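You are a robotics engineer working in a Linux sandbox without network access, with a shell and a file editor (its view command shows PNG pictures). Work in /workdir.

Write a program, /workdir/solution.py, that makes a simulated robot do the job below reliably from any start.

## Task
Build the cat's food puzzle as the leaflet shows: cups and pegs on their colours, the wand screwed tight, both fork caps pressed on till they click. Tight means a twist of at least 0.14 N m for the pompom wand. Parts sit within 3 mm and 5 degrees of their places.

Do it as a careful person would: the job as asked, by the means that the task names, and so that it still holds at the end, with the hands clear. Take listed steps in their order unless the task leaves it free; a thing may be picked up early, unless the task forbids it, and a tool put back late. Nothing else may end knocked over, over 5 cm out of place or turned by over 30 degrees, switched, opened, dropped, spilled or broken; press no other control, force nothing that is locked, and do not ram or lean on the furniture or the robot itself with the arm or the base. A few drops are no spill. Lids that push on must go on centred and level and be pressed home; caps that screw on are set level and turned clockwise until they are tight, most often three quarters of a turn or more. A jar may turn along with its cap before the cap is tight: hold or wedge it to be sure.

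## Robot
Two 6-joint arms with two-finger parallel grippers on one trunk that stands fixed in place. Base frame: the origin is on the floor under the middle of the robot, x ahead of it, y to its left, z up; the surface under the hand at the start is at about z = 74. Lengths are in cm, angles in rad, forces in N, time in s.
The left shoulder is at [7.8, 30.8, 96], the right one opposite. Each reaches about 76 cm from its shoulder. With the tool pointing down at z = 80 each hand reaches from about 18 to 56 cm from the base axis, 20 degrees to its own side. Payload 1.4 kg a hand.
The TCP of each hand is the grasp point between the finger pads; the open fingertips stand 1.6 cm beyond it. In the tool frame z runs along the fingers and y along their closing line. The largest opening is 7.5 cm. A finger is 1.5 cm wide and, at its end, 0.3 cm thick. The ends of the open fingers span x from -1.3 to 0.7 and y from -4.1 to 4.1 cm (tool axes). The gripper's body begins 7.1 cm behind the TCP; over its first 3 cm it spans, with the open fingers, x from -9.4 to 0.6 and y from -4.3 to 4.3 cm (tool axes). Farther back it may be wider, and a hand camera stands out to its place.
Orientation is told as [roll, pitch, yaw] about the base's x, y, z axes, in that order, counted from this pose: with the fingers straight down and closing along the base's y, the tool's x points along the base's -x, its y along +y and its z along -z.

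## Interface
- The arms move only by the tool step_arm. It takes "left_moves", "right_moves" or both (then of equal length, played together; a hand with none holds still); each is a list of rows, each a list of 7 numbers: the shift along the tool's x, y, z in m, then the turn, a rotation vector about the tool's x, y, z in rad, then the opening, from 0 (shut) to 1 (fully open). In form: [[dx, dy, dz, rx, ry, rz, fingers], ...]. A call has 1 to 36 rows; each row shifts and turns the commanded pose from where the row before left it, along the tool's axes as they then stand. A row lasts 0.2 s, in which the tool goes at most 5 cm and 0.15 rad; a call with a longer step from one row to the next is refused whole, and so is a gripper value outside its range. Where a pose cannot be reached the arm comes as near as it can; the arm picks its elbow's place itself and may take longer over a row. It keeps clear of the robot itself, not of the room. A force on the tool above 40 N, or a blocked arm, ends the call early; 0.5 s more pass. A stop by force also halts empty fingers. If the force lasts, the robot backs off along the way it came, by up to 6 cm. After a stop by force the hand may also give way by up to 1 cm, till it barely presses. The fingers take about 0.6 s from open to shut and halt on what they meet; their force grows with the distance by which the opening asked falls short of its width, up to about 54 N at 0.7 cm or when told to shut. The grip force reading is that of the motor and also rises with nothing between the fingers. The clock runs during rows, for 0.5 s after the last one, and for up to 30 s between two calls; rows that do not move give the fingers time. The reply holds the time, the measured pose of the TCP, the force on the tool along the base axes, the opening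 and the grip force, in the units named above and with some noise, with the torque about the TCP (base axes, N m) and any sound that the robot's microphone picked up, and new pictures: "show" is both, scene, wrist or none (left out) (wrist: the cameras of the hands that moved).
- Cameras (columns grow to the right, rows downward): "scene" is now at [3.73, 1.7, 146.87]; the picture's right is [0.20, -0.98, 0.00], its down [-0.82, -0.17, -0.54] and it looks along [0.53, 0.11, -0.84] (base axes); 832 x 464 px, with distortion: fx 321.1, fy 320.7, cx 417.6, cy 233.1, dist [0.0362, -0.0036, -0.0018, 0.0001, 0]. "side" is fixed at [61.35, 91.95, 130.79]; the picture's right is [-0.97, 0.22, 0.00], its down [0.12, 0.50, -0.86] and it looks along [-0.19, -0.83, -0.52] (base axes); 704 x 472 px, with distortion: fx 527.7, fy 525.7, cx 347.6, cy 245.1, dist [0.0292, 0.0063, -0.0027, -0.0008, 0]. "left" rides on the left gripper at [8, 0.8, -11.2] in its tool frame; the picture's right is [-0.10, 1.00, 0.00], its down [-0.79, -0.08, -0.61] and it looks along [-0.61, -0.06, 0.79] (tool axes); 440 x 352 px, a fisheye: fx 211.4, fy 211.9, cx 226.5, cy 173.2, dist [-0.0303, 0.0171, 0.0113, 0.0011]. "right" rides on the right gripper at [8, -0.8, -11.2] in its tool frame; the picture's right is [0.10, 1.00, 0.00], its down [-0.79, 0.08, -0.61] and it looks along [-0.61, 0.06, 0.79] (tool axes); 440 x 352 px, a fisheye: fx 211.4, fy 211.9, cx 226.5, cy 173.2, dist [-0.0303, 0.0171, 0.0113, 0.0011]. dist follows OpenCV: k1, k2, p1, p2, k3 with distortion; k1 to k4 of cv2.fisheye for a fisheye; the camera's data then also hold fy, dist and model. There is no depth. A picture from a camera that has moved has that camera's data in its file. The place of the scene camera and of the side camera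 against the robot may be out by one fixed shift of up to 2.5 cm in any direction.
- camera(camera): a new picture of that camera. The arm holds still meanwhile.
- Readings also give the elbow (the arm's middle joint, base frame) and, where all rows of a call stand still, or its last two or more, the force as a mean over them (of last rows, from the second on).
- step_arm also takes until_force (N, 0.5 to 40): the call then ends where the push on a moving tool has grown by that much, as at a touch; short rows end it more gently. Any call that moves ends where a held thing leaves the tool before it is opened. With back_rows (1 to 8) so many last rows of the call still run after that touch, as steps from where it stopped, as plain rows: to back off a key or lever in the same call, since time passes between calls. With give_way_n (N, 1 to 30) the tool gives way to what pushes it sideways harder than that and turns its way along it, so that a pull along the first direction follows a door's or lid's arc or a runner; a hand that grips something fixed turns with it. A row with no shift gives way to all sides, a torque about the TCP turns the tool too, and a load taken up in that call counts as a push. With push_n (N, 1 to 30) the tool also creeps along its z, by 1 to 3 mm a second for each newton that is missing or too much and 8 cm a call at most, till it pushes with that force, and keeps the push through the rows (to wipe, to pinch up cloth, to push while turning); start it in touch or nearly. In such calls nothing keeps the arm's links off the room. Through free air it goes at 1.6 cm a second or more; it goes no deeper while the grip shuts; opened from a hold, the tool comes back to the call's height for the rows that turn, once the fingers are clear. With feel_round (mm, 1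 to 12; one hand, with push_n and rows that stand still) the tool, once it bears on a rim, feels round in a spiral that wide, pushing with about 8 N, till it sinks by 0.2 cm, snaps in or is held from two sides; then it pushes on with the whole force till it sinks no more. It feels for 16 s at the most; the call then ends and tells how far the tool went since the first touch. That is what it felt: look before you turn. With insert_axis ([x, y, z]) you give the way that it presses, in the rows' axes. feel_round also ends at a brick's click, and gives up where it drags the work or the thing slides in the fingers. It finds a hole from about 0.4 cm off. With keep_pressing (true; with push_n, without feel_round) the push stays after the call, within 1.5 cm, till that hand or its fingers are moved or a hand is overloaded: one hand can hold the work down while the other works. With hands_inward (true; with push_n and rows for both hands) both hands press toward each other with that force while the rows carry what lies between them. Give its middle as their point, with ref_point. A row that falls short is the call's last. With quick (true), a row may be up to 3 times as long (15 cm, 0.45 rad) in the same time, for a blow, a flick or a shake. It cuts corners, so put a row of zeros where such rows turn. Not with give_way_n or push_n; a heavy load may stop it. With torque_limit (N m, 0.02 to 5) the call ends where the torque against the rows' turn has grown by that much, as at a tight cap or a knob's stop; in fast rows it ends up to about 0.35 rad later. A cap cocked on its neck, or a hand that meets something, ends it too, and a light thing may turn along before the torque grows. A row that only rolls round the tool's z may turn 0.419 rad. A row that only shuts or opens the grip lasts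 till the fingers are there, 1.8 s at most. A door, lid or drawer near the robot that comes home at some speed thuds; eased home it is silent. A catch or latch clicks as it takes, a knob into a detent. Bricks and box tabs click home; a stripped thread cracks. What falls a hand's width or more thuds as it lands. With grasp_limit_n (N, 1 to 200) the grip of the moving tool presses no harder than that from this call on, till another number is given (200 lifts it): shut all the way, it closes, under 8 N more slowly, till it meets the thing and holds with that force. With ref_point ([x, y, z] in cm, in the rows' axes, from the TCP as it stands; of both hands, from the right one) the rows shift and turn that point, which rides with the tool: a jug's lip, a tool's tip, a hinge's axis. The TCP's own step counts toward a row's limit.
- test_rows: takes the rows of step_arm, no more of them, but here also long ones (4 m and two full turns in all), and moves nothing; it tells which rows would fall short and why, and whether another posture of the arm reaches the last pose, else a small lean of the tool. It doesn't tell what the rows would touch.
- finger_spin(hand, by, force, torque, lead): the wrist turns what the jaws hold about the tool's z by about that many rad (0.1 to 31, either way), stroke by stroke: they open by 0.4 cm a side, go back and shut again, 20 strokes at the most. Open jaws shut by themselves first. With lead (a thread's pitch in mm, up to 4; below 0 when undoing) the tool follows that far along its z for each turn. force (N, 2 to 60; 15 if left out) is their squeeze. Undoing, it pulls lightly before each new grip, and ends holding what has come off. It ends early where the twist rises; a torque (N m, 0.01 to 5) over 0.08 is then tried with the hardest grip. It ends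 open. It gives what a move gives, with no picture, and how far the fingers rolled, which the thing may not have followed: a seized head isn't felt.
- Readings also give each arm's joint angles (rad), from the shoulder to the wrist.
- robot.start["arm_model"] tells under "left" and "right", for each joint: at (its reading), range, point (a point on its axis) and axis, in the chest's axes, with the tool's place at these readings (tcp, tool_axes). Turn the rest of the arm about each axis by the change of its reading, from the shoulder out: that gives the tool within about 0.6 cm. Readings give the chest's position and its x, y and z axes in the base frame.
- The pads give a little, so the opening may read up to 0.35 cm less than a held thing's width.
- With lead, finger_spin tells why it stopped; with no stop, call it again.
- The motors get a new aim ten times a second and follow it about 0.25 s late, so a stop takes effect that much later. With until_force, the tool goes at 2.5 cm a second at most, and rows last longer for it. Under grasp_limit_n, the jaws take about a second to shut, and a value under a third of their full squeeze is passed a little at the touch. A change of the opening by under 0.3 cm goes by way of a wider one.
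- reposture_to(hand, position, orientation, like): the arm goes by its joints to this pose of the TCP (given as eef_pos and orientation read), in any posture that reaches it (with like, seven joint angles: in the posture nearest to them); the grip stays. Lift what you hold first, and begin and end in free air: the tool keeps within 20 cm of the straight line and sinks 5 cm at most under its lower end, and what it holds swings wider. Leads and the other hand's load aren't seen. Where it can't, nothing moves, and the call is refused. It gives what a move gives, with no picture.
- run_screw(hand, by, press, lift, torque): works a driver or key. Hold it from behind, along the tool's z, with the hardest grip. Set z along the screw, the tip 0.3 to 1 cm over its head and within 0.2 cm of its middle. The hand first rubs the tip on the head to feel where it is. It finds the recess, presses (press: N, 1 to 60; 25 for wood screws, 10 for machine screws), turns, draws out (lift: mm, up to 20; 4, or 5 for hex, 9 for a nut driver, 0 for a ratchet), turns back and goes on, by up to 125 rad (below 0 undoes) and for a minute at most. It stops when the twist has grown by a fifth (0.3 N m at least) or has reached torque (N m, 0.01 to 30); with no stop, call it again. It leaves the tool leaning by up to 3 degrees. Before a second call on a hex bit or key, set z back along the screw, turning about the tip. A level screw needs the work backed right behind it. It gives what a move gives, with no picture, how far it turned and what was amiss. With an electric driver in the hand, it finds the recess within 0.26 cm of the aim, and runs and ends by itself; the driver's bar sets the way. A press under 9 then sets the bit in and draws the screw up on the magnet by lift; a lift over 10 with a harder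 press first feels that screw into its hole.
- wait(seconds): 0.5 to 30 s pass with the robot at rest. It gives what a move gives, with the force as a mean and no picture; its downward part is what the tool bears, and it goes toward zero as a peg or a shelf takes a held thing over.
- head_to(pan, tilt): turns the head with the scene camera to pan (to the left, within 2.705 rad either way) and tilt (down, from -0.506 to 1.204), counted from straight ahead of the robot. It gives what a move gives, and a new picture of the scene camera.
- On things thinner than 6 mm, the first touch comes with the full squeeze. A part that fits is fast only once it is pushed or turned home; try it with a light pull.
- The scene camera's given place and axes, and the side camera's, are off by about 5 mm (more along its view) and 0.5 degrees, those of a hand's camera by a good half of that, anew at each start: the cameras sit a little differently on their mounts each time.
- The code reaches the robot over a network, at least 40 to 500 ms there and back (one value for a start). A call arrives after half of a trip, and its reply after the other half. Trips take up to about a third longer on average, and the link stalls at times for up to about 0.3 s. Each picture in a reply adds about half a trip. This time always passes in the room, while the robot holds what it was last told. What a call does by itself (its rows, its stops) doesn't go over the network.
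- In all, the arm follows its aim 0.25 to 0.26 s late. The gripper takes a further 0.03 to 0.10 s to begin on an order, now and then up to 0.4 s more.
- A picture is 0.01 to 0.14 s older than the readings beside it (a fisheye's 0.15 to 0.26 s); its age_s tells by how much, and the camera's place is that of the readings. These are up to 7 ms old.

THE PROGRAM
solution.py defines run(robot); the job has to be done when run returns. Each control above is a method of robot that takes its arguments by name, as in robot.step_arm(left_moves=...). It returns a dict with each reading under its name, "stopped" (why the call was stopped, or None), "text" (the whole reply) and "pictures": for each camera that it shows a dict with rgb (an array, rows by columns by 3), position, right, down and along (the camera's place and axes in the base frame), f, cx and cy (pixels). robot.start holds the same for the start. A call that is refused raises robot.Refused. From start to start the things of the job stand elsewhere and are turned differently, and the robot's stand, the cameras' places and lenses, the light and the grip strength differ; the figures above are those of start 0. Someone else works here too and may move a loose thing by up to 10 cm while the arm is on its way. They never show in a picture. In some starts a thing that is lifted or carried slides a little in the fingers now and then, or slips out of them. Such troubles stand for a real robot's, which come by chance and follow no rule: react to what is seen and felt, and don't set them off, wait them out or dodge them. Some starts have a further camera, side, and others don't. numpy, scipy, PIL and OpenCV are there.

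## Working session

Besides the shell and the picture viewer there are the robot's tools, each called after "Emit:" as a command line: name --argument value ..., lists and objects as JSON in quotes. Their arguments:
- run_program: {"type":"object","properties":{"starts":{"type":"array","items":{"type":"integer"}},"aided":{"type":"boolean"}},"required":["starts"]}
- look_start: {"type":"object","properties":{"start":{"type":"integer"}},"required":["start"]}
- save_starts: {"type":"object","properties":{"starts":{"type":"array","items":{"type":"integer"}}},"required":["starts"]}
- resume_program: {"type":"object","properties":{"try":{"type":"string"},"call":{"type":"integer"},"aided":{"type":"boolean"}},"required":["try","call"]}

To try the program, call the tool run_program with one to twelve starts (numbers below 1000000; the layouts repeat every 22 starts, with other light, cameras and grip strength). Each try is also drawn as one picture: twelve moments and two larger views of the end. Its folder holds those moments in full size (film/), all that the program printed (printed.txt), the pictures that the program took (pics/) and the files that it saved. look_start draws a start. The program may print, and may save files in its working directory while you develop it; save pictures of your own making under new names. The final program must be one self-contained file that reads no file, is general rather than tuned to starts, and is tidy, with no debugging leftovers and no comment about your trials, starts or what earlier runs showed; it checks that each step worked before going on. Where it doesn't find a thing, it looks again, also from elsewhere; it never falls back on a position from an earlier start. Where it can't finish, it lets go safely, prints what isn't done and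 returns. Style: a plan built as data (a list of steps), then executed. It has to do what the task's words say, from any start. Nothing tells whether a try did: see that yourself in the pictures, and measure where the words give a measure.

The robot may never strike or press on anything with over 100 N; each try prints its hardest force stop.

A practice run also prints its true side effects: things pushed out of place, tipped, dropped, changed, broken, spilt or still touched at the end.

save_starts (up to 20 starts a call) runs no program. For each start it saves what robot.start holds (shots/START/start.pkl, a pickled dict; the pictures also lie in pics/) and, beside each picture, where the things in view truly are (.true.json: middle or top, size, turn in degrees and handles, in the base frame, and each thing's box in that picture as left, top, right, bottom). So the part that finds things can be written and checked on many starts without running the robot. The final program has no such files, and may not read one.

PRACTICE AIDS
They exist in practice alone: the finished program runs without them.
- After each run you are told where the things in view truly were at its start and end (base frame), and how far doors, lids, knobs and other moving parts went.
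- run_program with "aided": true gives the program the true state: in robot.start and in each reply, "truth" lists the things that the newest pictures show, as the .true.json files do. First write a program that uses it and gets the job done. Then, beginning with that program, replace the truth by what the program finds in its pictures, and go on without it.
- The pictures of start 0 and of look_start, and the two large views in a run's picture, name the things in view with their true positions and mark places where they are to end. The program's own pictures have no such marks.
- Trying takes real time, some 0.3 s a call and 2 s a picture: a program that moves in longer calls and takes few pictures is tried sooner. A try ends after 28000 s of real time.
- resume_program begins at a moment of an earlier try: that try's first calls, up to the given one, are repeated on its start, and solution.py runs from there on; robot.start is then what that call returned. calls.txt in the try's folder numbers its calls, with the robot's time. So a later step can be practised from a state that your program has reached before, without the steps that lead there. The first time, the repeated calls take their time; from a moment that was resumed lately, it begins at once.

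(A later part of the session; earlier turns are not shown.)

Emit:
run_program --starts '[146,147,148,149,150,151,152,153,154,155,156,157]'

```text
start 146: the program ran to its end; ended at 1864 s after 707 calls; force stops 0; side effects: none; picture: runs/045_start146/film.png
truly, at the start (base frame, cm): puzzle board middle [42.2, 12.7, 75.6], turned 9.0 degrees; treat cup middle [57.7, 57.9, 75.5], turned 167.0 degrees; cup lid middle [39.8, 35.6, 75.5], turned -92.0 degrees; treat cup middle [30.8, 31.8, 75.5], turned -95.0 degrees; cup lid middle [48.1, 37.6, 75.5], turned -138.0 degrees; treat cup middle [23.8, 30.8, 75.5], turned -113.0 degrees; cup lid middle [67.5, 56.6, 75.5], turned -180.0 degrees; wavy fence middle [47.2, -8.3, 76.6], turned -86.0 degrees; wavy fence middle [47.5, -12.3, 76.6], turned -86.0 degrees; wavy fence middle [47.8, -16.3, 76.6], turned -86.0 degrees; tall peg middle [60.4, -9.7, 77.9], turned -86.0 degrees; tall peg middle [55.7, -7.7, 77.9], turned -86.0 degrees; tall peg middle [56.3, -16.9, 77.9], turned -86.0 degrees; short peg middle [38.7, -31.9, 76.2], turned 112.0 degrees; short peg middle [64.0, 10.6, 76.2], turned 85.0 degrees; drum fork middle [48.1, -21.3, 78.1], turned -86.0 degrees
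truly, at the end (base frame, cm): puzzle board middle [42.2, 12.7, 75.6], turned 9.0 degrees; treat cup middle [31.2, 4.2, 76.7], turned 14.0 degrees; cup lid middle [31.2, 4.3, 79.0], turned -143.0 degrees; treat cup middle [37.2, 5.2, 76.7], turned -142.0 degrees; cup lid middle [37.2, 5.3, 79.0], turned 169.0 degrees; treat cup middle [43.2, 6.1, 76.7], turned -136.0 degrees; cup lid middle [43.2, 6.2, 79.0], turned 149.0 degrees; wavy fence middle [49.5, 9.1, 77.4], turned 10.0 degrees; wavy fence middle [53.1, 9.7, 77.4], turned -171.0 degrees; wavy fence middle [56.6, 10.2, 77.4], turned -171.0 degrees; tall peg middle [50.0, 22.1, 78.7], turned -110.0 degrees; tall peg middle [45.7, 21.4, 78.7], turned -50.0 degrees; tall peg middle [54.3, 22.9, 78.7], turned -102.0 degrees; short peg middle [52.9, 18.1, 77.5], turned 142.0 degrees; short peg middle [48.6, 17.4, 77.5], turned 63.0 degrees; drum fork middle [38.9, 17.2, 78.9], turned -171.0 degrees
trouble: the cup slipped out of the fingers
trouble: the lid lies elsewhere
the puzzle is built

start 147: the program ran to its end; ended at 1648 s after 727 calls; force stops 0; side effects: none; picture: runs/045_start147/film.png
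truly, at the start (base frame, cm): puzzle board middle [45.5, -0.8, 75.6], turned -175.0 degrees; treat cup middle [27.4, 17.1, 75.5], turned 98.0 degrees; cup lid middle [47.0, 21.1, 75.5], turned -54.0 degrees; treat cup middle [35.4, 23.1, 75.5], turned -81.0 degrees; cup lid middle [62.5, 19.9, 75.5], turned 159.0 degrees; treat cup middle [50.8, 42.2, 75.5], turned -51.0 degrees; cup lid middle [71.6, 22.6, 75.5], turned -74.0 degrees; wavy fence middle [52.2, -23.4, 76.6], turned -90.0 degrees; wavy fence middle [52.3, -27.4, 76.6], turned -90.0 degrees; wavy fence middle [52.3, -31.4, 76.6], turned -90.0 degrees; tall peg middle [65.2, -25.6, 77.9], turned -90.0 degrees; tall peg middle [60.7, -23.3, 77.9], turned -90.0 degrees; tall peg middle [60.8, -32.5, 77.9], turned -90.0 degrees; short peg middle [36.7, -33.1, 76.2], turned 149.0 degrees; short peg middle [42.7, -16.1, 76.2], turned 42.0 degrees; drum fork middle [52.3, -36.4, 78.1], turned -90.0 degrees
truly, at the end (base frame, cm): puzzle board middle [45.5, -0.8, 75.6], turned -175.0 degrees; treat cup middle [57.1, 6.7, 76.7], turned 138.0 degrees; cup lid middle [57.1, 6.8, 79.0], turned -64.0 degrees; treat cup middle [51.1, 6.2, 76.7], turned -92.0 degrees; cup lid middle [51.2, 6.2, 79.0], turned 143.0 degrees; treat cup middle [45.1, 5.7, 76.7], turned -76.0 degrees; cup lid middle [45.1, 5.7, 79.0], turned -106.0 degrees; wavy fence middle [31.3, 2.7, 77.4], turned 5.0 degrees; wavy fence middle [34.9, 3.0, 77.4], turned 5.0 degrees; wavy fence middle [38.5, 3.3, 77.4], turned 5.0 degrees; tall peg middle [32.7, -10.0, 78.7], turned -56.0 degrees; tall peg middle [37.0, -9.7, 78.7], turned -66.0 degrees; tall peg middle [41.4, -9.2, 78.7], turned -55.0 degrees; short peg middle [38.8, -5.0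, 77.5], turned 115.0 degrees; short peg middle [34.4, -5.4, 77.5], turned 95.0 degrees; drum fork middle [48.5, -5.6, 78.9], turned 5.0 degrees
the puzzle is built

start 148: the program ran to its end; ended at 1920 s after 837 calls; force stops 0; side effects: none; picture: runs/045_start148/film.png
truly, at the start (base frame, cm): puzzle board middle [51.8, 6.9, 75.6], turned 5.0 degrees; treat cup middle [46.3, 31.0, 75.5], turned 101.0 degrees; cup lid middle [45.0, 40.0, 75.5], turned 52.0 degrees; treat cup middle [34.2, 25.9, 75.5], turned 127.0 degrees; cup lid middle [47.2, 56.0, 75.5], turned 99.0 degrees; treat cup middle [48.4, 64.0, 75.5], turned -105.0 degrees; cup lid middle [36.4, 42.8, 75.5], turned 123.0 degrees; wavy fence middle [43.0, -12.4, 76.6], turned -109.0 degrees; wavy fence middle [41.7, -16.2, 76.6], turned -109.0 degrees; wavy fence middle [40.4, -19.9, 76.6], turned -109.0 degrees; tall peg middle [54.5, -18.8, 77.9], turned -109.0 degrees; tall peg middle [51.0, -15.2, 77.9], turned -109.0 degrees; tall peg middle [48.0, -23.9, 77.9], turned -109.0 degrees; short peg middle [68.0, -12.4, 76.2], turned -71.0 degrees; short peg middle [44.5, -39.5, 74.8], turned -19.0 degrees; drum fork middle [38.7, -24.7, 78.1], turned -109.0 degrees
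truly, at the end (base frame, cm): puzzle board middle [43.9, 4.5, 75.6], turned -11.0 degrees; treat cup middle [30.6, 0.4, 76.7], turned 52.0 degrees; cup lid middle [36.6, -0.7, 79.0], turned -11.0 degrees; treat cup middle [36.6, -0.7, 76.7], turned 86.0 degrees; cup lid middle [42.4, -1.9, 79.0], turned 28.0 degrees; treat cup middle [42.5, -1.9, 76.7], turned -164.0 degrees; cup lid middle [30.6, 0.5, 79.0], turned 48.0 degrees; wavy fence middle [56.5, -2.9, 77.4], turned -12.0 degrees; wavy fence middle [53.0, -2.2, 77.4], turned -11.0 degrees; wavy fence middle [49.5, -1.5, 77.4], turned -11.0 degrees; tall peg middle [54.5, 10.7, 78.7], turned -61.0 degrees; tall peg middle [50.1, 11.4, 78.7], turned -81.0 degrees; tall peg middle [58.8, 9.8, 78.7], turned -61.0 degrees; short peg middle [51.5, 6.7, 77.5], turned -12.0 degrees; short peg middle [55.8, 5.9, 77.5], turned 64.0 degrees; drum fork middle [42.3, 9.9, 78.9], turned 169.0 degrees
trouble: the fork slipped out of the fingers
trouble: there is no clear way for the arm
trouble: the cup slipped out of the fingers
the puzzle is built

start 149: the program ran to its end; ended at 1718 s after 709 calls; force stops 0; side effects: none; picture: runs/045_start149/film.png
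truly, at the start (base frame, cm): puzzle board middle [42.7, 10.6, 75.6], turned -175.0 degrees; treat cup middle [35.2, 26.7, 75.5], turned -99.0 degrees; cup lid middle [60.6, 29.4, 75.5], turned -75.0 degrees; treat cup middle [41.8, 51.1, 75.5], turned 141.0 degrees; cup lid middle [53.7, 37.0, 75.5], turned 157.0 degrees; treat cup middle [41.9, 26.9, 75.5], turned -67.0 degrees; cup lid middle [51.6, 48.3, 75.5], turned 96.0 degrees; wavy fence middle [36.5, -14.2, 76.6], turned -93.0 degrees; wavy fence middle [36.3, -18.2, 76.6], turned -93.0 degrees; wavy fence middle [36.1, -22.2, 76.6], turned -93.0 degrees; tall peg middle [49.4, -17.2, 77.9], turned -93.0 degrees; tall peg middle [45.0, -14.7, 77.9], turned -93.0 degrees; tall peg middle [44.5, -23.9, 77.9], turned -93.0 degrees; short peg middle [78.7, -11.4, 76.2], turned 117.0 degrees; short peg middle [41.8, -7.2, 76.2], turned -117.0 degrees; drum fork middle [35.8, -27.2, 78.1], turned -93.0 degrees
truly, at the end (base frame, cm): puzzle board middle [42.7, 10.6, 75.6], turned -175.0 degrees; treat cup middle [54.4, 18.2, 76.7], turned -25.0 degrees; cup lid middle [42.5, 17.2, 79.0], turned -92.0 degrees; treat cup middle [48.3, 17.7, 76.7], turned 56.0 degrees; cup lid middle [54.4, 18.2, 79.0], turned 138.0 degrees; treat cup middle [42.4, 17.2, 76.7], turned -59.0 degrees; cup lid middle [48.3, 17.7, 79.0], turned 56.0 degrees; wavy fence middle [35.8, 14.8, 77.4], turned -175.0 degrees; wavy fence middle [28.5, 14.2, 77.4], turned 5.0 degrees; wavy fence middle [32.1, 14.5, 77.4], turned 5.0 degrees; tall peg middle [29.8, 1.5, 78.7], turned -35.0 degrees; tall peg middle [34.2, 1.9, 78.7], turned -56.0 degrees; tall peg middle [38.6, 2.2, 78.7], turned -86.0 degrees; short peg middle [31.6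, 6.1, 77.5], turned -173.0 degrees; short peg middle [36.0, 6.4, 77.5], turned -40.0 degrees; drum fork middle [45.7, 5.8, 78.9], turned 5.0 degrees
trouble: the arm was stopped on its way
the puzzle is built

start 150: the program ran to its end; ended at 1877 s after 846 calls; force stops 0; side effects: none; picture: runs/045_start150/film.png
truly, at the start (base frame, cm): puzzle board middle [54.2, 5.7, 75.6], turned 89.0 degrees; treat cup middle [44.1, 33.7, 75.5], turned 14.0 degrees; cup lid middle [64.6, 45.8, 75.5], turned 130.0 degrees; treat cup middle [37.8, 61.2, 75.5], turned 155.0 degrees; cup lid middle [35.3, 14.6, 75.5], turned -91.0 degrees; treat cup middle [30.3, 24.9, 75.5], turned 6.0 degrees; cup lid middle [61.6, 58.3, 75.5], turned 5.0 degrees; wavy fence middle [47.5, -15.5, 76.6], turned -90.0 degrees; wavy fence middle [47.5, -19.5, 76.6], turned -90.0 degrees; wavy fence middle [47.5, -23.5, 76.6], turned -90.0 degrees; tall peg middle [60.5, -17.8, 77.9], turned -90.0 degrees; tall peg middle [56.0, -15.5, 77.9], turned -90.0 degrees; tall peg middle [56.0, -24.7, 77.9], turned -90.0 degrees; short peg middle [39.2, -4.5, 76.2], turned -50.0 degrees; short peg middle [69.1, -2.1, 76.2], turned -177.0 degrees; drum fork middle [47.5, -28.5, 78.1], turned -90.0 degrees
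truly, at the end (base frame, cm): puzzle board middle [42.7, 7.8, 75.6], turned 71.0 degrees; treat cup middle [44.9, -5.9, 76.7], turned -31.0 degrees; cup lid middle [47.0, -0.2, 79.0], turned 63.0 degrees; treat cup middle [47.0, -0.2, 76.7], turned 66.0 degrees; cup lid middle [44.9, -5.9, 79.0], turned -105.0 degrees; treat cup middle [48.8, 5.4, 76.7], turned -16.0 degrees; cup lid middle [48.8, 5.4, 79.0], turned -116.0 degrees; wavy fence middle [50.5, 15.9, 77.4], turned -109.0 degrees; wavy fence middle [49.3, 12.5, 77.4], turned 71.0 degrees; wavy fence middle [51.7, 19.3, 77.4], turned -109.0 degrees; tall peg middle [39.6, 23.3, 78.7], turned -70.0 degrees; tall peg middle [38.1, 19.1, 78.7], turned -49.0 degrees; tall peg middle [36.7, 14.9, 78.7], turned -50.0 degrees; short peg middle [41.6, 15.5, 77.5], turned -60.0 degrees; short peg middle [43.0, 19.7, 77.5], turned 179.0 degrees; drum fork middle [33.5, -3.4, 78.9], turned -109.0 degrees
the puzzle is built

start 151: the program ran to its end; ended at 1723 s after 695 calls; force stops 0; side effects: none; picture: runs/045_start151/film.png
truly, at the start (base frame, cm): puzzle board middle [43.4, -3.8, 75.6], turned 2.0 degrees; treat cup middle [45.9, 20.0, 75.5], turned 99.0 degrees; cup lid middle [30.3, 44.1, 75.5], turned -148.0 degrees; treat cup middle [34.9, 13.0, 75.5], turned 149.0 degrees; cup lid middle [43.5, 44.7, 75.5], turned -45.0 degrees; treat cup middle [65.2, 7.4, 75.5], turned 114.0 degrees; cup lid middle [60.9, 32.2, 75.5], turned -108.0 degrees; wavy fence middle [51.4, -22.3, 76.6], turned -106.0 degrees; wavy fence middle [50.4, -26.1, 76.6], turned -106.0 degrees; wavy fence middle [49.3, -30.0, 76.6], turned -106.0 degrees; tall peg middle [63.4, -28.0, 77.9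], turned -106.0 degrees; tall peg middle [59.6, -24.6, 77.9], turned -106.0 degrees; tall peg middle [57.2, -33.4, 77.9], turned -106.0 degrees; short peg middle [67.7, -7.3, 76.2], turned 31.0 degrees; short peg middle [66.9, -12.4, 76.2], turned 22.0 degrees; drum fork middle [48.0, -34.8, 78.1], turned -106.0 degrees
truly, at the end (base frame, cm): puzzle board middle [39.4, -2.0, 75.6], turned -12.0 degrees; treat cup middle [26.0, -5.9, 76.7], turned 56.0 degrees; cup lid middle [26.0, -5.9, 79.0], turned 119.0 degrees; treat cup middle [31.8, -7.2, 76.7], turned -20.0 degrees; cup lid middle [31.8, -7.2, 79.0], turned -123.0 degrees; treat cup middle [37.8, -8.4, 76.7], turned 104.0 degrees; cup lid middle [37.8, -8.4, 79.0], turned -158.0 degrees; wavy fence middle [51.9, -9.6, 77.4], turned -12.0 degrees; wavy fence middle [48.3, -8.8, 77.4], turned -12.0 degrees; wavy fence middle [44.8, -8.1, 77.4], turned -13.0 degrees; tall peg middle [54.4, 3.0, 78.7], turned -51.0 degrees; tall peg middle [50.1, 3.8, 78.7], turned -51.0 degrees; tall peg middle [45.8, 4.7, 78.7], turned -73.0 degrees; short peg middle [51.3, -0.9, 77.5], turned 61.0 degrees; short peg middle [46.9, 0.0, 77.5], turned 111.0 degrees; drum fork middle [37.8, 3.4, 78.9], turned 168.0 degrees
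trouble: the arm was stopped on its way
the puzzle is built

start 152: the program ran to its end; ended at 1712 s after 849 calls; force stops 0; side effects: none; picture: runs/045_start152/film.png
truly, at the start (base frame, cm): puzzle board middle [56.3, 17.4, 75.6], turned -88.0 degrees; treat cup middle [32.3, 43.2, 75.5], turned 149.0 degrees; cup lid middle [45.5, 45.0, 75.5], turned -142.0 degrees; treat cup middle [63.0, 56.5, 75.5], turned 7.0 degrees; cup lid middle [31.6, 27.8, 75.5], turned -146.0 degrees; treat cup middle [36.6, 6.9, 75.5], turned 93.0 degrees; cup lid middle [52.0, 54.2, 75.5], turned -161.0 degrees; wavy fence middle [47.6, -5.9, 76.6], turned -90.0 degrees; wavy fence middle [47.6, -9.9, 76.6], turned -90.0 degrees; wavy fence middle [47.6, -13.9, 76.6], turned -90.0 degrees; tall peg middle [60.6, -8.2, 77.9], turned -90.0 degrees; tall peg middle [56.1, -5.9, 77.9], turned -90.0 degrees; tall peg middle [56.1, -15.1, 77.9], turned -90.0 degrees; short peg middle [35.4, -27.0, 76.2], turned -74.0 degrees; short peg middle [31.3, 2.3, 76.2], turned -123.0 degrees; drum fork middle [47.6, -18.9, 78.1], turned -90.0 degrees
truly, at the end (base frame, cm): puzzle board middle [50.0, 17.9, 75.6], turned -83.0 degrees; treat cup middle [41.9, 29.1, 76.7], turned 88.0 degrees; cup lid middle [42.6, 23.2, 79.0], turned -167.0 degrees; treat cup middle [42.7, 23.2, 76.7], turned -34.0 degrees; cup lid middle [42.0, 29.1, 79.0], turned -144.0 degrees; treat cup middle [43.4, 17.2, 76.7], turned 34.0 degrees; cup lid middle [43.4, 17.2, 79.0], turned 99.0 degrees; wavy fence middle [47.0, 3.6, 77.4], turned -83.0 degrees; wavy fence middle [46.5, 7.2, 77.4], turned -83.0 degrees; wavy fence middle [46.1, 10.7, 77.4], turned -83.0 degrees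; tall peg middle [59.7, 5.4, 78.7], turned -103.0 degrees; tall peg middle [58.5, 14.1, 78.7], turned -13.0 degrees; tall peg middle [59.1, 9.8, 78.7], turned -72.0 degrees; short peg middle [55.0, 7.0, 77.5], turned -8.0 degrees; short peg middle [54.4, 11.4, 77.5], turned -49.0 degrees; drum fork middle [54.6, 21.1, 78.9], turned -83.0 degrees
trouble: the cap lies a little otherwise
trouble: the cap can't be brought over its place
trouble: the cup lies elsewhere
trouble: the cup lies a little otherwise
the puzzle is built

start 153: the program ran to its end; ended at 1666 s after 725 calls; force stops 0; side effects: none; picture: runs/045_start153/film.png
truly, at the start (base frame, cm): puzzle board middle [56.6, 0.9, 75.6], turned -87.0 degrees; treat cup middle [35.3, 10.6, 75.5], turned -135.0 degrees; cup lid middle [30.4, 32.5, 75.5], turned 67.0 degrees; treat cup middle [56.3, 33.4, 75.5], turned -143.0 degrees; cup lid middle [44.7, 30.3, 75.5], turned -27.0 degrees; treat cup middle [47.0, 22.4, 75.5], turned 164.0 degrees; cup lid middle [61.4, 48.8, 75.5], turned -176.0 degrees; wavy fence middle [47.5, -20.5, 76.6], turned -90.0 degrees; wavy fence middle [47.5, -24.5, 76.6], turned -90.0 degrees; wavy fence middle [47.5, -28.5, 76.6], turned -90.0 degrees; tall peg middle [60.5, -22.8, 77.9], turned -90.0 degrees; tall peg middle [56.0, -20.5, 77.9], turned -90.0 degrees; tall peg middle [56.0, -29.7, 77.9], turned -90.0 degrees; short peg middle [36.5, -39.2, 76.2], turned 20.0 degrees; short peg middle [66.7, -27.3, 76.2], turned 40.0 degrees; drum fork middle [47.5, -33.5, 78.1], turned -90.0 degrees
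truly, at the end (base frame, cm): puzzle board middle [44.0, 0.8, 75.6], turned -89.0 degrees; treat cup middle [37.2, 12.9, 76.7], turned -137.0 degrees; cup lid middle [37.4, 7.0, 79.0], turned 54.0 degrees; treat cup middle [37.3, 7.0, 76.7], turned -39.0 degrees; cup lid middle [37.2, 12.9, 79.0], turned -58.0 degrees; treat cup middle [37.5, 0.9, 76.7], turned 25.0 degrees; cup lid middle [37.5, 1.0, 79.0], turned 128.0 degrees; wavy fence middle [39.3, -13.0, 77.4], turned -89.0 degrees; wavy fence middle [39.3, -9.5, 77.4], turned -89.0 degrees; wavy fence middle [39.3, -5.8, 77.4], turned -89.0 degrees; tall peg middle [52.2, -12.6, 78.7], turned -80.0 degrees; tall peg middle [52.2, -8.3, 78.7], turned -81.0 degrees; tall peg middle [52.0, -3.9, 78.7], turned -50.0 degrees; short peg middle [47.7, -6.1, 77.5], turned 71.0 degrees; short peg middle [47.8, -10.5, 77.5], turned 46.0 degrees; drum fork middle [49.0, 3.5, 78.9], turned 91.0 degrees
trouble: the lid lies a little otherwise
trouble: the lid lies a little otherwise
the puzzle is built

start 154: the program ran to its end; ended at 1481 s after 684 calls; force stops 0; side effects: none; picture: runs/045_start154/film.png
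truly, at the start (base frame, cm): puzzle board middle [52.2, 6.0, 75.6], turned -84.0 degrees; treat cup middle [60.4, 35.3, 75.5], turned 18.0 degrees; cup lid middle [29.2, 35.7, 75.5], turned 24.0 degrees; treat cup middle [30.0, 47.6, 75.5], turned -138.0 degrees; cup lid middle [47.9, 34.3, 75.5], turned -9.0 degrees; treat cup middle [31.4, 25.7, 75.5], turned -149.0 degrees; cup lid middle [39.6, 50.7, 75.5], turned 81.0 degrees; wavy fence middle [44.3, -15.7, 76.6], turned -92.0 degrees; wavy fence middle [44.2, -19.7, 76.6], turned -92.0 degrees; wavy fence middle [44.1, -23.7, 76.6], turned -92.0 degrees; tall peg middle [57.2, -18.4, 77.9], turned -92.0 degrees; tall peg middle [52.8, -16.0, 77.9], turned -92.0 degrees; tall peg middle [52.5, -25.2, 77.9], turned -92.0 degrees; short peg middle [69.2, -1.2, 76.2], turned -7.0 degrees; short peg middle [71.7, -34.4, 76.2], turned 29.0 degrees; drum fork middle [43.9, -28.7, 78.1], turned -92.0 degrees
truly, at the end (base frame, cm): puzzle board middle [42.2, 5.5, 75.6], turned -86.0 degrees; treat cup middle [34.8, 17.2, 76.7], turned -14.0 degrees; cup lid middle [34.8, 17.3, 79.0], turned -11.0 degrees; treat cup middle [35.2, 11.2, 76.7], turned 92.0 degrees; cup lid middle [35.6, 5.3, 79.0], turned -79.0 degrees; treat cup middle [35.6, 5.3, 76.7], turned 100.0 degrees; cup lid middle [35.2, 11.2, 79.0], turned 46.0 degrees; wavy fence middle [38.4, -8.6, 77.4], turned -86.0 degrees; wavy fence middle [38.2, -5.1, 77.4], turned -87.0 degrees; wavy fence middle [37.8, -1.5, 77.4], turned -86.0 degrees; tall peg middle [51.2, -7.6, 78.7], turned -77.0 degrees; tall peg middle [50.9, -3.2, 78.7], turned -76.0 degrees; tall peg middle [50.5, 1.2, 78.7], turned -57.0 degrees; short peg middle [46.6, -5.6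, 77.5], turned -5.0 degrees; short peg middle [46.3, -1.3, 77.5], turned 81.0 degrees; drum fork middle [46.3, 19.4, 78.9], turned -86.0 degrees
the puzzle is built

start 155: the program ran to its end; ended at 1709 s after 794 calls; force stops 0; side effects: none; picture: runs/045_start155/film.png
truly, at the start (base frame, cm): puzzle board middle [55.0, 1.3, 75.6], turned -88.0 degrees; treat cup middle [47.7, 56.0, 75.5], turned -102.0 degrees; cup lid middle [32.6, 8.6, 75.5], turned -160.0 degrees; treat cup middle [53.0, 36.3, 75.5], turned -86.0 degrees; cup lid middle [56.0, 27.9, 75.5], turned -158.0 degrees; treat cup middle [29.1, 22.0, 75.5], turned -94.0 degrees; cup lid middle [36.5, 48.4, 75.5], turned 107.0 degrees; wavy fence middle [52.5, -21.3, 76.6], turned -108.0 degrees; wavy fence middle [51.2, -25.1, 76.6], turned -108.0 degrees; wavy fence middle [50.0, -28.9, 76.6], turned -108.0 degrees; tall peg middle [64.1, -27.5, 77.9], turned -108.0 degrees; tall peg middle [60.5, -23.9, 77.9], turned -108.0 degrees; tall peg middle [57.7, -32.7, 77.9], turned -108.0 degrees; short peg middle [36.4, -31.8, 76.2], turned -116.0 degrees; short peg middle [31.1, -11.6, 76.2], turned 171.0 degrees; drum fork middle [48.5, -33.7, 78.1], turned -108.0 degrees
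truly, at the end (base frame, cm): puzzle board middle [49.6, 5.0, 75.6], turned -83.0 degrees; treat cup middle [41.7, 16.4, 76.7], turned -64.0 degrees; cup lid middle [41.7, 16.4, 79.0], turned -145.0 degrees; treat cup middle [42.4, 10.4, 76.7], turned -112.0 degrees; cup lid middle [43.0, 4.4, 79.0], turned 127.0 degrees; treat cup middle [43.0, 4.4, 76.7], turned 171.0 degrees; cup lid middle [42.5, 10.4, 79.0], turned 74.0 degrees; wavy fence middle [46.5, -9.3, 77.4], turned -84.0 degrees; wavy fence middle [46.1, -5.7, 77.4], turned -84.0 degrees; wavy fence middle [45.6, -2.2, 77.4], turned -83.0 degrees; tall peg middle [59.2, -7.6, 78.7], turned -83.0 degrees; tall peg middle [58.6, -3.2, 78.7], turned -83.0 degrees; tall peg middle [58.1, 1.1, 78.7], turned -64.0 degrees; short peg middle [54.5, -5.9, 77.5], turned -89.0 degrees; short peg middle [54.0, -1.6, 77.5], turned 148.0 degrees; drum fork middle [54.3, 8.2, 78.9], turned -83.0 degrees
trouble: the cap slipped out of the fingers
the puzzle is built

start 156: the program ran to its end; ended at 1538 s after 651 calls; force stops 0; side effects: cb hood0 is still touched; picture: runs/045_start156/film.png
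truly, at the start (base frame, cm): puzzle board middle [54.5, 17.0, 75.6], turned -90.0 degrees; treat cup middle [35.3, 29.7, 75.5], turned -17.0 degrees; cup lid middle [43.1, 56.3, 75.5], turned -51.0 degrees; treat cup middle [52.4, 58.5, 75.5], turned 167.0 degrees; cup lid middle [47.6, 40.1, 75.5], turned 12.0 degrees; treat cup middle [33.5, 41.9, 75.5], turned -27.0 degrees; cup lid middle [73.0, 56.2, 75.5], turned -77.0 degrees; wavy fence middle [35.8, -9.5, 76.6], turned -66.0 degrees; wavy fence middle [37.5, -13.1, 76.6], turned -66.0 degrees; wavy fence middle [39.1, -16.8, 76.6], turned -66.0 degrees; tall peg middle [48.6, -6.2, 77.9], turned -66.0 degrees; tall peg middle [43.6, -6.0, 77.9], turned -66.0 degrees; tall peg middle [47.3, -14.4, 77.9], turned -66.0 degrees; short peg middle [38.4, 15.6, 76.2], turned -54.0 degrees; short peg middle [70.5, 14.2, 76.2], turned 69.0 degrees; drum fork middle [41.1, -21.3, 78.1], turned -66.0 degrees
truly, at the end (base frame, cm): puzzle board middle [42.0, 16.5, 75.6], turned -90.0 degrees; treat cup middle [26.9, -6.3, 75.5], turned -80.0 degrees; cup lid middle [43.1, 56.3, 75.5], turned -51.0 degrees; treat cup middle [52.4, 58.5, 75.5], turned 167.0 degrees; cup lid middle [47.6, 40.1, 75.5], turned 12.0 degrees; treat cup middle [33.5, 41.9, 75.5], turned -27.0 degrees; cup lid middle [73.0, 56.2, 75.5], turned -77.0 degrees; wavy fence middle [35.8, -9.5, 76.6], turned -66.0 degrees; wavy fence middle [37.5, -13.1, 76.6], turned -66.0 degrees; wavy fence middle [39.1, -16.8, 76.6], turned -66.0 degrees; tall peg middle [48.6, -6.2, 77.9], turned -66.0 degrees; tall peg middle [43.6, -6.0, 77.9], turned -66.0 degrees; tall peg middle [47.3, -14.4, 77.9], turned -66.0 degrees; short peg middle [45.5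, -10.2, 76.7], turned -87.0 degrees; short peg middle [70.5, 14.2, 76.2], turned 69.0 degrees; drum fork middle [47.0, 19.0, 78.9], turned -90.0 degrees
e is no clear way for the arm
trouble: there is no clear way for the arm
trouble: there is no clear way for the arm
trouble: there is no clear way for the arm
trouble: there is no clear way for the arm
trouble: there is no clear way for the arm
trouble: there is no clear way for the arm
trouble: there is no clear way for the arm
trouble: there is no clear way for the arm
trouble: there is no clear way for the arm
trouble: there is no clear way for the arm
trouble: there is no clear way for the arm
trouble: there is no clear way for the arm
trouble: there is no clear way for the arm
trouble: there is no clear way for the arm
trouble: there is no clear way for the arm
trouble: there is no clear way for the arm
trouble: there is no clear way for the arm
trouble: there is no clear way for the arm
trouble: there is no clear way for the arm
trouble: there is no clear way for the arm
trouble: there is no clear way for the arm
trouble: there is no clear way for the arm
trouble: there is no clear way for the arm
trouble: there is no clear way for the arm
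trouble: there is no clear way for the arm
trouble: there is no clear way for the arm
trouble: there is no clear way for the arm
trouble: there is no clear way for the arm
trouble: there is no clear way for the arm
trouble: there is no clear way for the arm
trouble: there is no clear way for the arm
trouble: there is no clear way for the arm
trouble: there is no clear way for the arm
trouble: there is no clear way for the arm
trouble: there is no clear way for the arm
trouble: there is no clear way for the arm
trouble: there is no clear way for the arm
trouble: there is no clear way for the arm
trouble: there is no clear way for the arm
trouble: there is no clear way for the arm
trouble: there is no clear way for the arm
trouble: there is no clear way for the arm
trouble: there is no clear way for the arm
trouble: there is no clear way for the arm
trouble: there is no clear way for the arm
trouble: there is no clear way for the arm
trouble: there is no clear way for the arm
trouble: there is no clear way for the arm
trouble: not every part is in its place
trouble: there is no clear way for the arm
trouble: there is no clear way for the arm
trouble: there is no clear way for the arm
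trouble: there is no clear way for the arm
trouble: there is no clear way for the arm
trouble: there is no clear way for the arm
the hands could not be put away: there is no clear way for the arm
not done: caps, pegs, fences, cups, lids

start 157: the program ran to its end; ended at 1778 s after 819 calls; force stops 0; side effects: none; picture: runs/045_start157/film.png
truly, at the start (base frame, cm): puzzle board middle [54.1, 8.1, 75.6], turned -84.0 degrees; treat cup middle [51.7, 38.9, 75.5], turned -31.0 degrees; cup lid middle [43.9, 29.4, 75.5], turned -16.0 degrees; treat cup middle [73.2, 47.7, 75.5], turned -96.0 degrees; cup lid middle [55.2, 49.1, 75.5], turned 104.0 degrees; treat cup middle [33.5, 20.4, 75.5], turned -108.0 degrees; cup lid middle [43.7, 45.5, 75.5], turned -69.0 degrees; wavy fence middle [38.4, -19.7, 76.6], turned -83.0 degrees; wavy fence middle [38.9, -23.6, 76.6], turned -83.0 degrees; wavy fence middle [39.4, -27.6, 76.6], turned -83.0 degrees; tall peg middle [51.6, -20.4, 77.9], turned -83.0 degrees; tall peg middle [46.9, -18.6, 77.9], turned -83.0 degrees; tall peg middle [48.0, -27.8, 77.9], turned -83.0 degrees; short peg middle [72.4, -21.4, 76.2], turned 25.0 degrees; short peg middle [50.1, -11.8, 74.8], turned -171.0 degrees; drum fork middle [40.0, -32.6, 78.1], turned -83.0 degrees
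truly, at the end (base frame, cm): puzzle board middle [50.0, 7.9, 75.6], turned -85.0 degrees; treat cup middle [42.5, 19.6, 76.7], turned -151.0 degrees; cup lid middle [42.5, 19.5, 79.0], turned -30.0 degrees; treat cup middle [42.9, 13.6, 76.7], turned -132.0 degrees; cup lid middle [43.4, 7.7, 79.0], turned 4.0 degrees; treat cup middle [43.4, 7.7, 76.7], turned 167.0 degrees; cup lid middle [42.8, 13.6, 79.0], turned -96.0 degrees; wavy fence middle [45.7, 1.0, 77.4], turned -85.0 degrees; wavy fence middle [46.3, -6.2, 77.4], turned -86.0 degrees; wavy fence middle [46.0, -2.6, 77.4], turned -86.0 degrees; tall peg middle [59.1, -4.9, 78.7], turned -66.0 degrees; tall peg middle [58.4, 3.8, 78.7], turned -56.0 degrees; tall peg middle [58.7, -0.6, 78.7], turned -56.0 degrees; short peg middle [54.2, 1.3, 77.5], turned 51.0 degrees; short peg middle [54.5, -3.2, 77.5], turned -48.0 degrees; drum fork middle [53.9, 22.0, 78.9], turned -85.0 degrees
trouble: the fork slipped out of the fingers
trouble: the short peg lies a little otherwise
the puzzle is built
```

```bash
cd /workdir; uniq -c runs/045_start156/printed.txt | head -20; awk '{print $4}' runs/045_start156/calls.txt | uniq -c | awk '{s+=$1; print s-$1+1, $0}' | tail -22; ls runs/045_start156/pics | grep png | tail -14; ls runs/045_start156/film; grep -n test_rows runs/045_start156/calls.txt | head -20
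```

```text
      1 trouble: the cap slipped out of the fingers
      1 trouble: the other hand did not get hold of the cap
      1 trouble: the cap does not click on
     49 trouble: there is no clear way for the arm
      1 trouble: not every part is in its place
     84 trouble: there is no clear way for the arm
      1 trouble: not every part is in its place
      6 trouble: there is no clear way for the arm
      1 the hands could not be put away: there is no clear way for the arm
      1 not done: caps, pegs, fences, cups, lids
585       1 test_rows
586       2 step_arm
588       1 test_rows
589       1 step_arm
590       1 test_rows
591      18 step_arm
609       1 test_rows
610       3 step_arm
613       1 test_rows
614      26 step_arm
640       1 test_rows
641       1 step_arm
642       1 test_rows
643       1 step_arm
644       1 test_rows
645       1 step_arm
646       1 test_rows
647       1 step_arm
648       1 test_rows
649       1 step_arm
650       1 test_rows
651       1 step_arm
671_left.png
674_right.png
675_left.png
688_left.png
689_left.png
690_left.png
691_left.png
692_left.png
697_right.png
699_left.png
701_right.png
703_right.png
706_right.png
708_right.png
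00_0s.png
01_54s.png
02_106s.png
03_180s.png
04_258s.png
05_414s.png
06_580s.png
07_841s.png
08_936s.png
09_1152s.png
10_1303s.png
11_1538s.png
45:45 138.7 s test_rows
261:261 623.4 s test_rows
264:264 633.8 s test_rows
280:280 652.3 s test_rows
296:296 689.7 s test_rows
299:299 700.5 s test_rows
318:318 725.1 s test_rows
399:399 895.9 s test_rows
401:401 905.3 s test_rows
417:417 967.3 s test_rows
456:456 1103.8 s test_rows
458:458 1111.7 s test_rows
476:476 1133.6 s test_rows
479:479 1144.2 s test_rows
498:498 1176.1 s test_rows
502:502 1194.1 s test_rows
504:504 1202.1 s test_rows
521:521 1223.2 s test_rows
524:524 1234.0 s test_rows
544:544 1268.2 s test_rows
```

View /workdir/runs/045_start156/film.png

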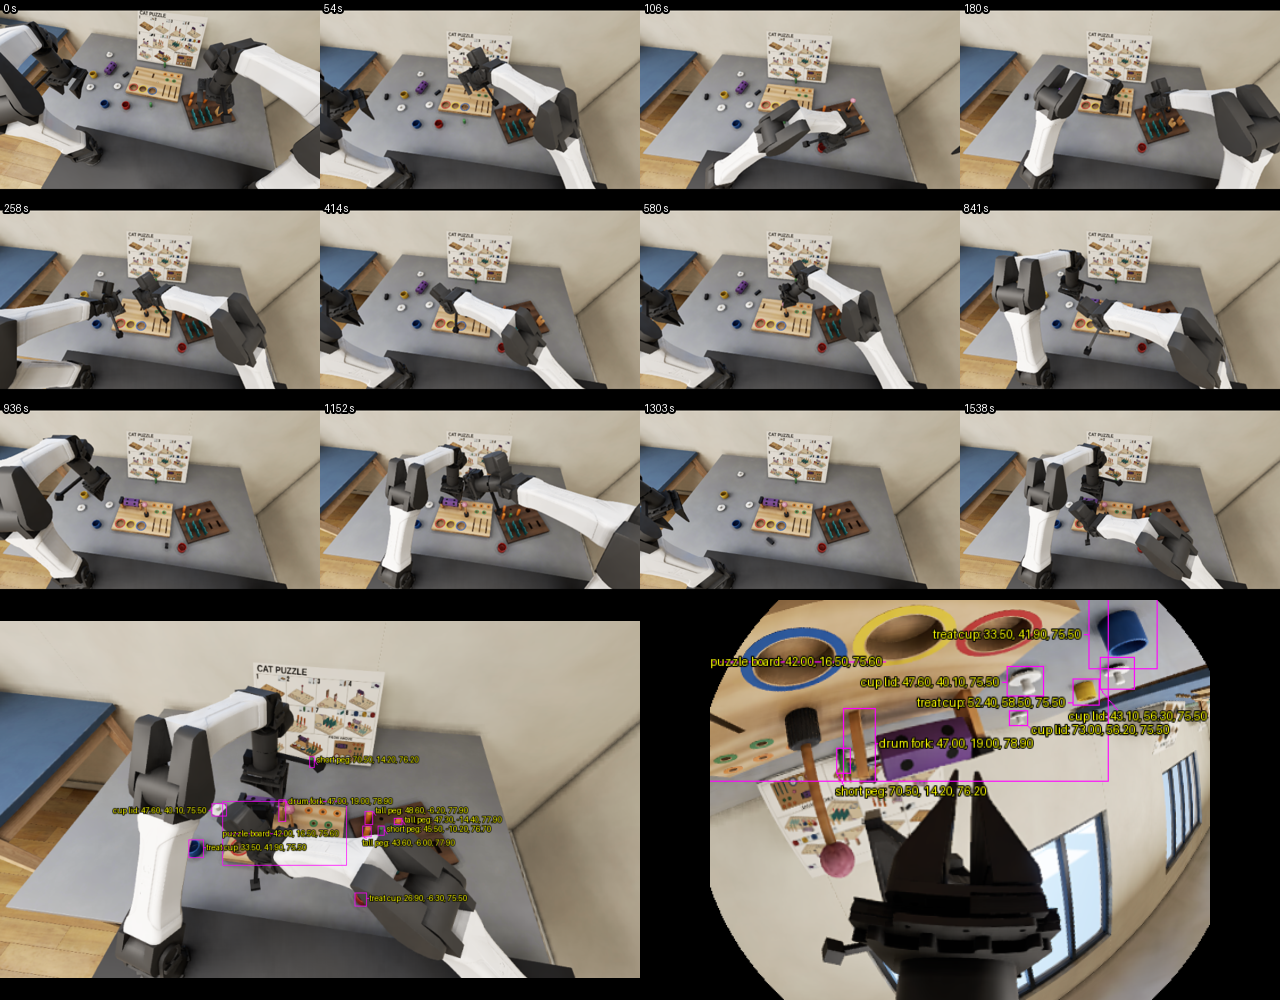

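```bash
cd /workdir && cat dev/lib.py | head -60; cat runs/045_start156/pics/708_right.json | tr -d ' \n' | cut -c1-600; echo; ls runs/045_start156/pics | grep png | tail -22 | tr '\n' ' '; sed -n '632,651p' runs/045_start156/calls.txt | tr '\n' ';'; grep -n "def clearance" -A22 src/f_plan.py; grep -n "def arm_balls" -A10 src/f_plan.py; grep -n "def hand_balls" -A20 src/f_plan.py; grep -n "def watching_poses" -A14 src/*.py; grep -n "def obstacles" -A10 src/d_world.py; ls runs/044_start134/st | tr '\n' ' '
```

```text
import os,sys; os.environ["OMP_NUM_THREADS"]=os.environ["OPENBLAS_NUM_THREADS"]="1"; sys.path.insert(0,"/workdir")
import glob,json
exec(''.join(open(f).read() for f in sorted(glob.glob('/workdir/src/[a-j]_*.py'))))
exec(open('/workdir/dev/hook.py').read())
def say(*a): print(*a)
class Fake:
    start=None; Refused=KeyError
def state(f):
    c=restore(Fake(),open(f,'rb').read()); ST['cell']=c
    for a in c.arms.values(): a.picture=None; a.watched=getattr(a,'watched',False); a.parking=pose(tool_axes(45*DEG*SIDE[a.side]),(22,50*SIDE[a.side],99)); a.partner=c.arms['left' if a.side=='right' else 'right']
    return c
def views(f):
    out=[]
    for d in pickle.load(open(f[:-4]+'.views','rb')):
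        v=View.__new__(View); v.__dict__=d; v.image=v.rgb.astype(np.float32); v.tones=tone(cv2.GaussianBlur(v.image,(0,0),0.9)).astype(np.float32)
        v.hands=[Thing('robot',ROBOT[i],'robot',T,True) for T,i in v.hands]; out.append(v)
    return out
def picture(f):
    j=json.load(open(f[:-4]+'.json')); j['rgb']=cv2.imread(f)[...,::-1].copy(); return View(j)
def tile(ims,cols,f='/workdir/v/a.png'):
    h=max(i.shape[0] for i in ims); w=max(i.shape[1] for i in ims)
    ims=[cv2.copyMakeBorder(i,0,h-i.shape[0],0,w-i.shape[1],0) for i in ims]
    while len(ims)%cols: ims.append(ims[0]*0)
    cv2.imwrite(f,np.vstack([np.hstack(ims[i:i+cols]) for i in range(0,len(ims),cols)])[...,::-1])
{"position":[23.85,20.61,85.51],"right":[-0.3188,0.8914,0.3222],"down":[-0.0127,-0.344,0.9389],"along":[0.9477,0.2952,0.121],"f":211.4,"cx":226.5,"cy":173.2,"fy":211.9,"dist":[-0.0303,0.0171,0.0113,0.0011],"model":"fisheye","age_s":0.232}

625_left.png 636_left.png 644_right.png 646_left.png 648_right.png 649_left.png 661_left.png 670_right.png 671_left.png 674_right.png 675_left.png 688_left.png 689_left.png 690_left.png 691_left.png 692_left.png 697_right.png 699_left.png 701_right.png 703_right.png 706_right.png 708_right.png 632 1451.1 s step_arm;633 1452.4 s step_arm;634 1453.7 s step_arm;635 1455.0 s step_arm;636 1456.3 s step_arm;637 1457.8 s step_arm;638 1459.4 s step_arm;639 1461.6 s step_arm;640 1461.8 s test_rows;641 1465.9 s step_arm;642 1466.0 s test_rows;643 1467.2 s step_arm;644 1497.3 s test_rows;645 1503.2 s step_arm;646 1503.6 s test_rows;647 1504.8 s step_arm;648 1534.9 s test_rows;649 1536.2 s step_arm;650 1536.5 s test_rows;651 1537.8 s step_arm;59:def clearance(balls, things, most=2.5, floor=TABLE):
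60-    return gaps(balls, things, most, floor).min()
61-
62-
63-def in_sight(points):
64-    """Whether points, given in the tool's frame, show well in the hand's camera, beside the fingers when these are nearly shut."""
65-    rays = unit(points - LENS)
66-    across, down, ahead = (rays @ ry(-LENS_TILT))[:, [1, 0, 2]].T
67-    return (abs(across) < 0.9 * ahead) & (abs(down) < 0.65 * ahead) & ((down > 0.2 * ahead) | (abs(across) > 0.42 * ahead - 0.5 * down))
68-
69-
70-@functools.cache
71-def watching_poses():
72-    """Poses of the tool from which its camera has the origin in sight, from all round."""
73-    poses = []
74-    for slope, far, aside, tilt, roll in np.random.default_rng(0).uniform((0.3, 14, -1.1, -0.2, -0.6), (1.25, 40, 1.1, 1.5, 0.6), (2200, 5)):
75-        R = tool_axes(aside, tilt) @ rz(roll)
76-        T = pose(R, -far * ry(slope)[:, 0] - R @ LENS)
77-        if in_sight(inv(T)[None, :3, 3])[0]:
78-            poses.append(T)
79-    return np.array([at(0, 0, 0, bearing * DEG) @ T for bearing in range(0, 360, 20) for T in poses])
80-
81-
40:def arm_balls(side, T):
41-    _, elbow, wrist = forward(side, joints(side, T)[0])
42-    return np.array([(*(wrist + (elbow - wrist) * t), 4.5) for t in np.linspace(0, 1, 7)])
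43-
44-
45-def gaps(balls, things, most=2.5, floor=TABLE):
46-    """Each ball's least gap to the things or the floor."""
47-    least = np.minimum(most, balls[:, 2] - balls[:, 3] - floor)
48-    low, high = (balls[:, :3] - balls[:, 3:]).min(0), (balls[:, :3] + balls[:, 3:]).max(0)
49-    for thing in things:
50-        middle, within = thing.middle, thing.shape.radius + thing.berth + most
9:def hand_balls(side, width):
10-    """The hand as balls (x, y, z, radius) in the tool's frame."""
11-    balls = []
12-    for z in np.arange(TIP - 0.1, -5.3, -0.5):
13-        thick = np.interp(-z, (-1.6, 0.5, 2.5, 4.4, 5.3), (0.3, 0.6, 1.3, 2.1, 2.9))
14-        back = np.interp(-z, (-1.6, 0.5, 2.5, 4.4, 5.3), (-0.6, -2.2, -3.8, -6.2, -7.4))
15-        r = min(0.3, thick / 4)
16-        balls += [(x, s * (width / 2 + y), z, r) for x in np.linspace(back + r, 0.65 - r, round(1.8 - 1.3 * back))
17-                  for y in (r, thick - r) for s in (-1, 1)]
18-    for z, half in ((-5.8, max(4.3, width / 2 + 3)), (-6.7, max(4.3, width / 2 + 3)), (-7.8, 4.3), (-9.4, 4.3)):
19-        balls += [(x, y, z, 0.5) for x in np.linspace(-8.9, 0.15, 11) for y in np.linspace(0.5 - half, half - 0.5, 10)
20-                  if z > -6 or abs(y) > half - 0.6 or abs(x + 4.4) > 4.4]
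21-    balls += [(-4.4, 0, z, 3.5) for z in (-11, -13.5, -16, -19)] + [(x, 0, -19.5, 4.0) for x in (-7.5, -10)]
22-    balls += [(x, 0.1 * x * SIDE[side], -12.5, 1.1) for x in (0, 1.7, 3.4, 5.1, 6.5)]
23-    camera = pose(ry(-LENS_TILT), (8.8, 0.8 * SIDE[side], -12.2))
24-    balls += [(*apply(camera, corner), 0.75) for corner in itertools.product((-0.7, 0.7), repeat=3)]
25-    return np.array(balls, float)
26-
27-
28-def placed(balls, T):
29-    return np.c_[apply(T, balls[:, :3]), balls[:, 3]]
src/f_plan.py:71:def watching_poses():
src/f_plan.py-72-    """Poses of the tool from which its camera has the origin in sight, from all round."""
src/f_plan.py-73-    poses = []
src/f_plan.py-74-    for slope, far, aside, tilt, roll in np.random.default_rng(0).uniform((0.3, 14, -1.1, -0.2, -0.6), (1.25, 40, 1.1, 1.5, 0.6), (2200, 5)):
src/f_plan.py-75-        R = tool_axes(aside, tilt) @ rz(roll)
src/f_plan.py-76-        T = pose(R, -far * ry(slope)[:, 0] - R @ LENS)
src/f_plan.py-77-        if in_sight(inv(T)[None, :3, 3])[0]:
src/f_plan.py-78-            poses.append(T)
src/f_plan.py-79-    return np.array([at(0, 0, 0, bearing * DEG) @ T for bearing in range(0, 360, 20) for T in poses])
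src/f_plan.py-80-
src/f_plan.py-81-
src/f_plan.py-82-@dataclass(eq=False)
src/f_plan.py-83-class Grasp:
src/f_plan.py-84-    """The tool's pose in a part's frame, the width that it holds, how much wider it opens, and what speaks against it.
src/f_plan.py-85-
57:    def obstacles(self, without=()):
58-        """What a hand must keep clear of. A lost part may still be where it was last, until it has been looked for."""
59-        return self.things(without) + [ghost for part, ghost in self.last_seen.items() if part.T is None and ghost.vague] + [TRUNK]
60-
61-    def arrange(self):
62-        for base in self.bases:
63-            yaw, x, y = self.x[self.SLOTS[base.kind]]
64-            base.T = at(x, y, TABLE, yaw)
65-        for part in self.parts:
66-            if part.carrier is not None and part.carrier.T is not None:
67-                part.T = part.carrier.T @ part.local
0017.pkl 0099.pkl 0186.pkl 0216.pkl 0251.pkl 0282.pkl 0300.pkl 0320.pkl 0351.pkl 0365.pkl 0396.pkl 0413.pkl 0427.pkl 0443.pkl 0472.pkl 0502.pkl 0529.pkl 0559.pkl 0590.pkl 0617.pkl 0647.pkl 0673.pkl 0704.pkl 0740.pkl 0775.pkl 0804.pkl 0829.pkl 0848.pkl 0877.pkl 0889.pkl 
```

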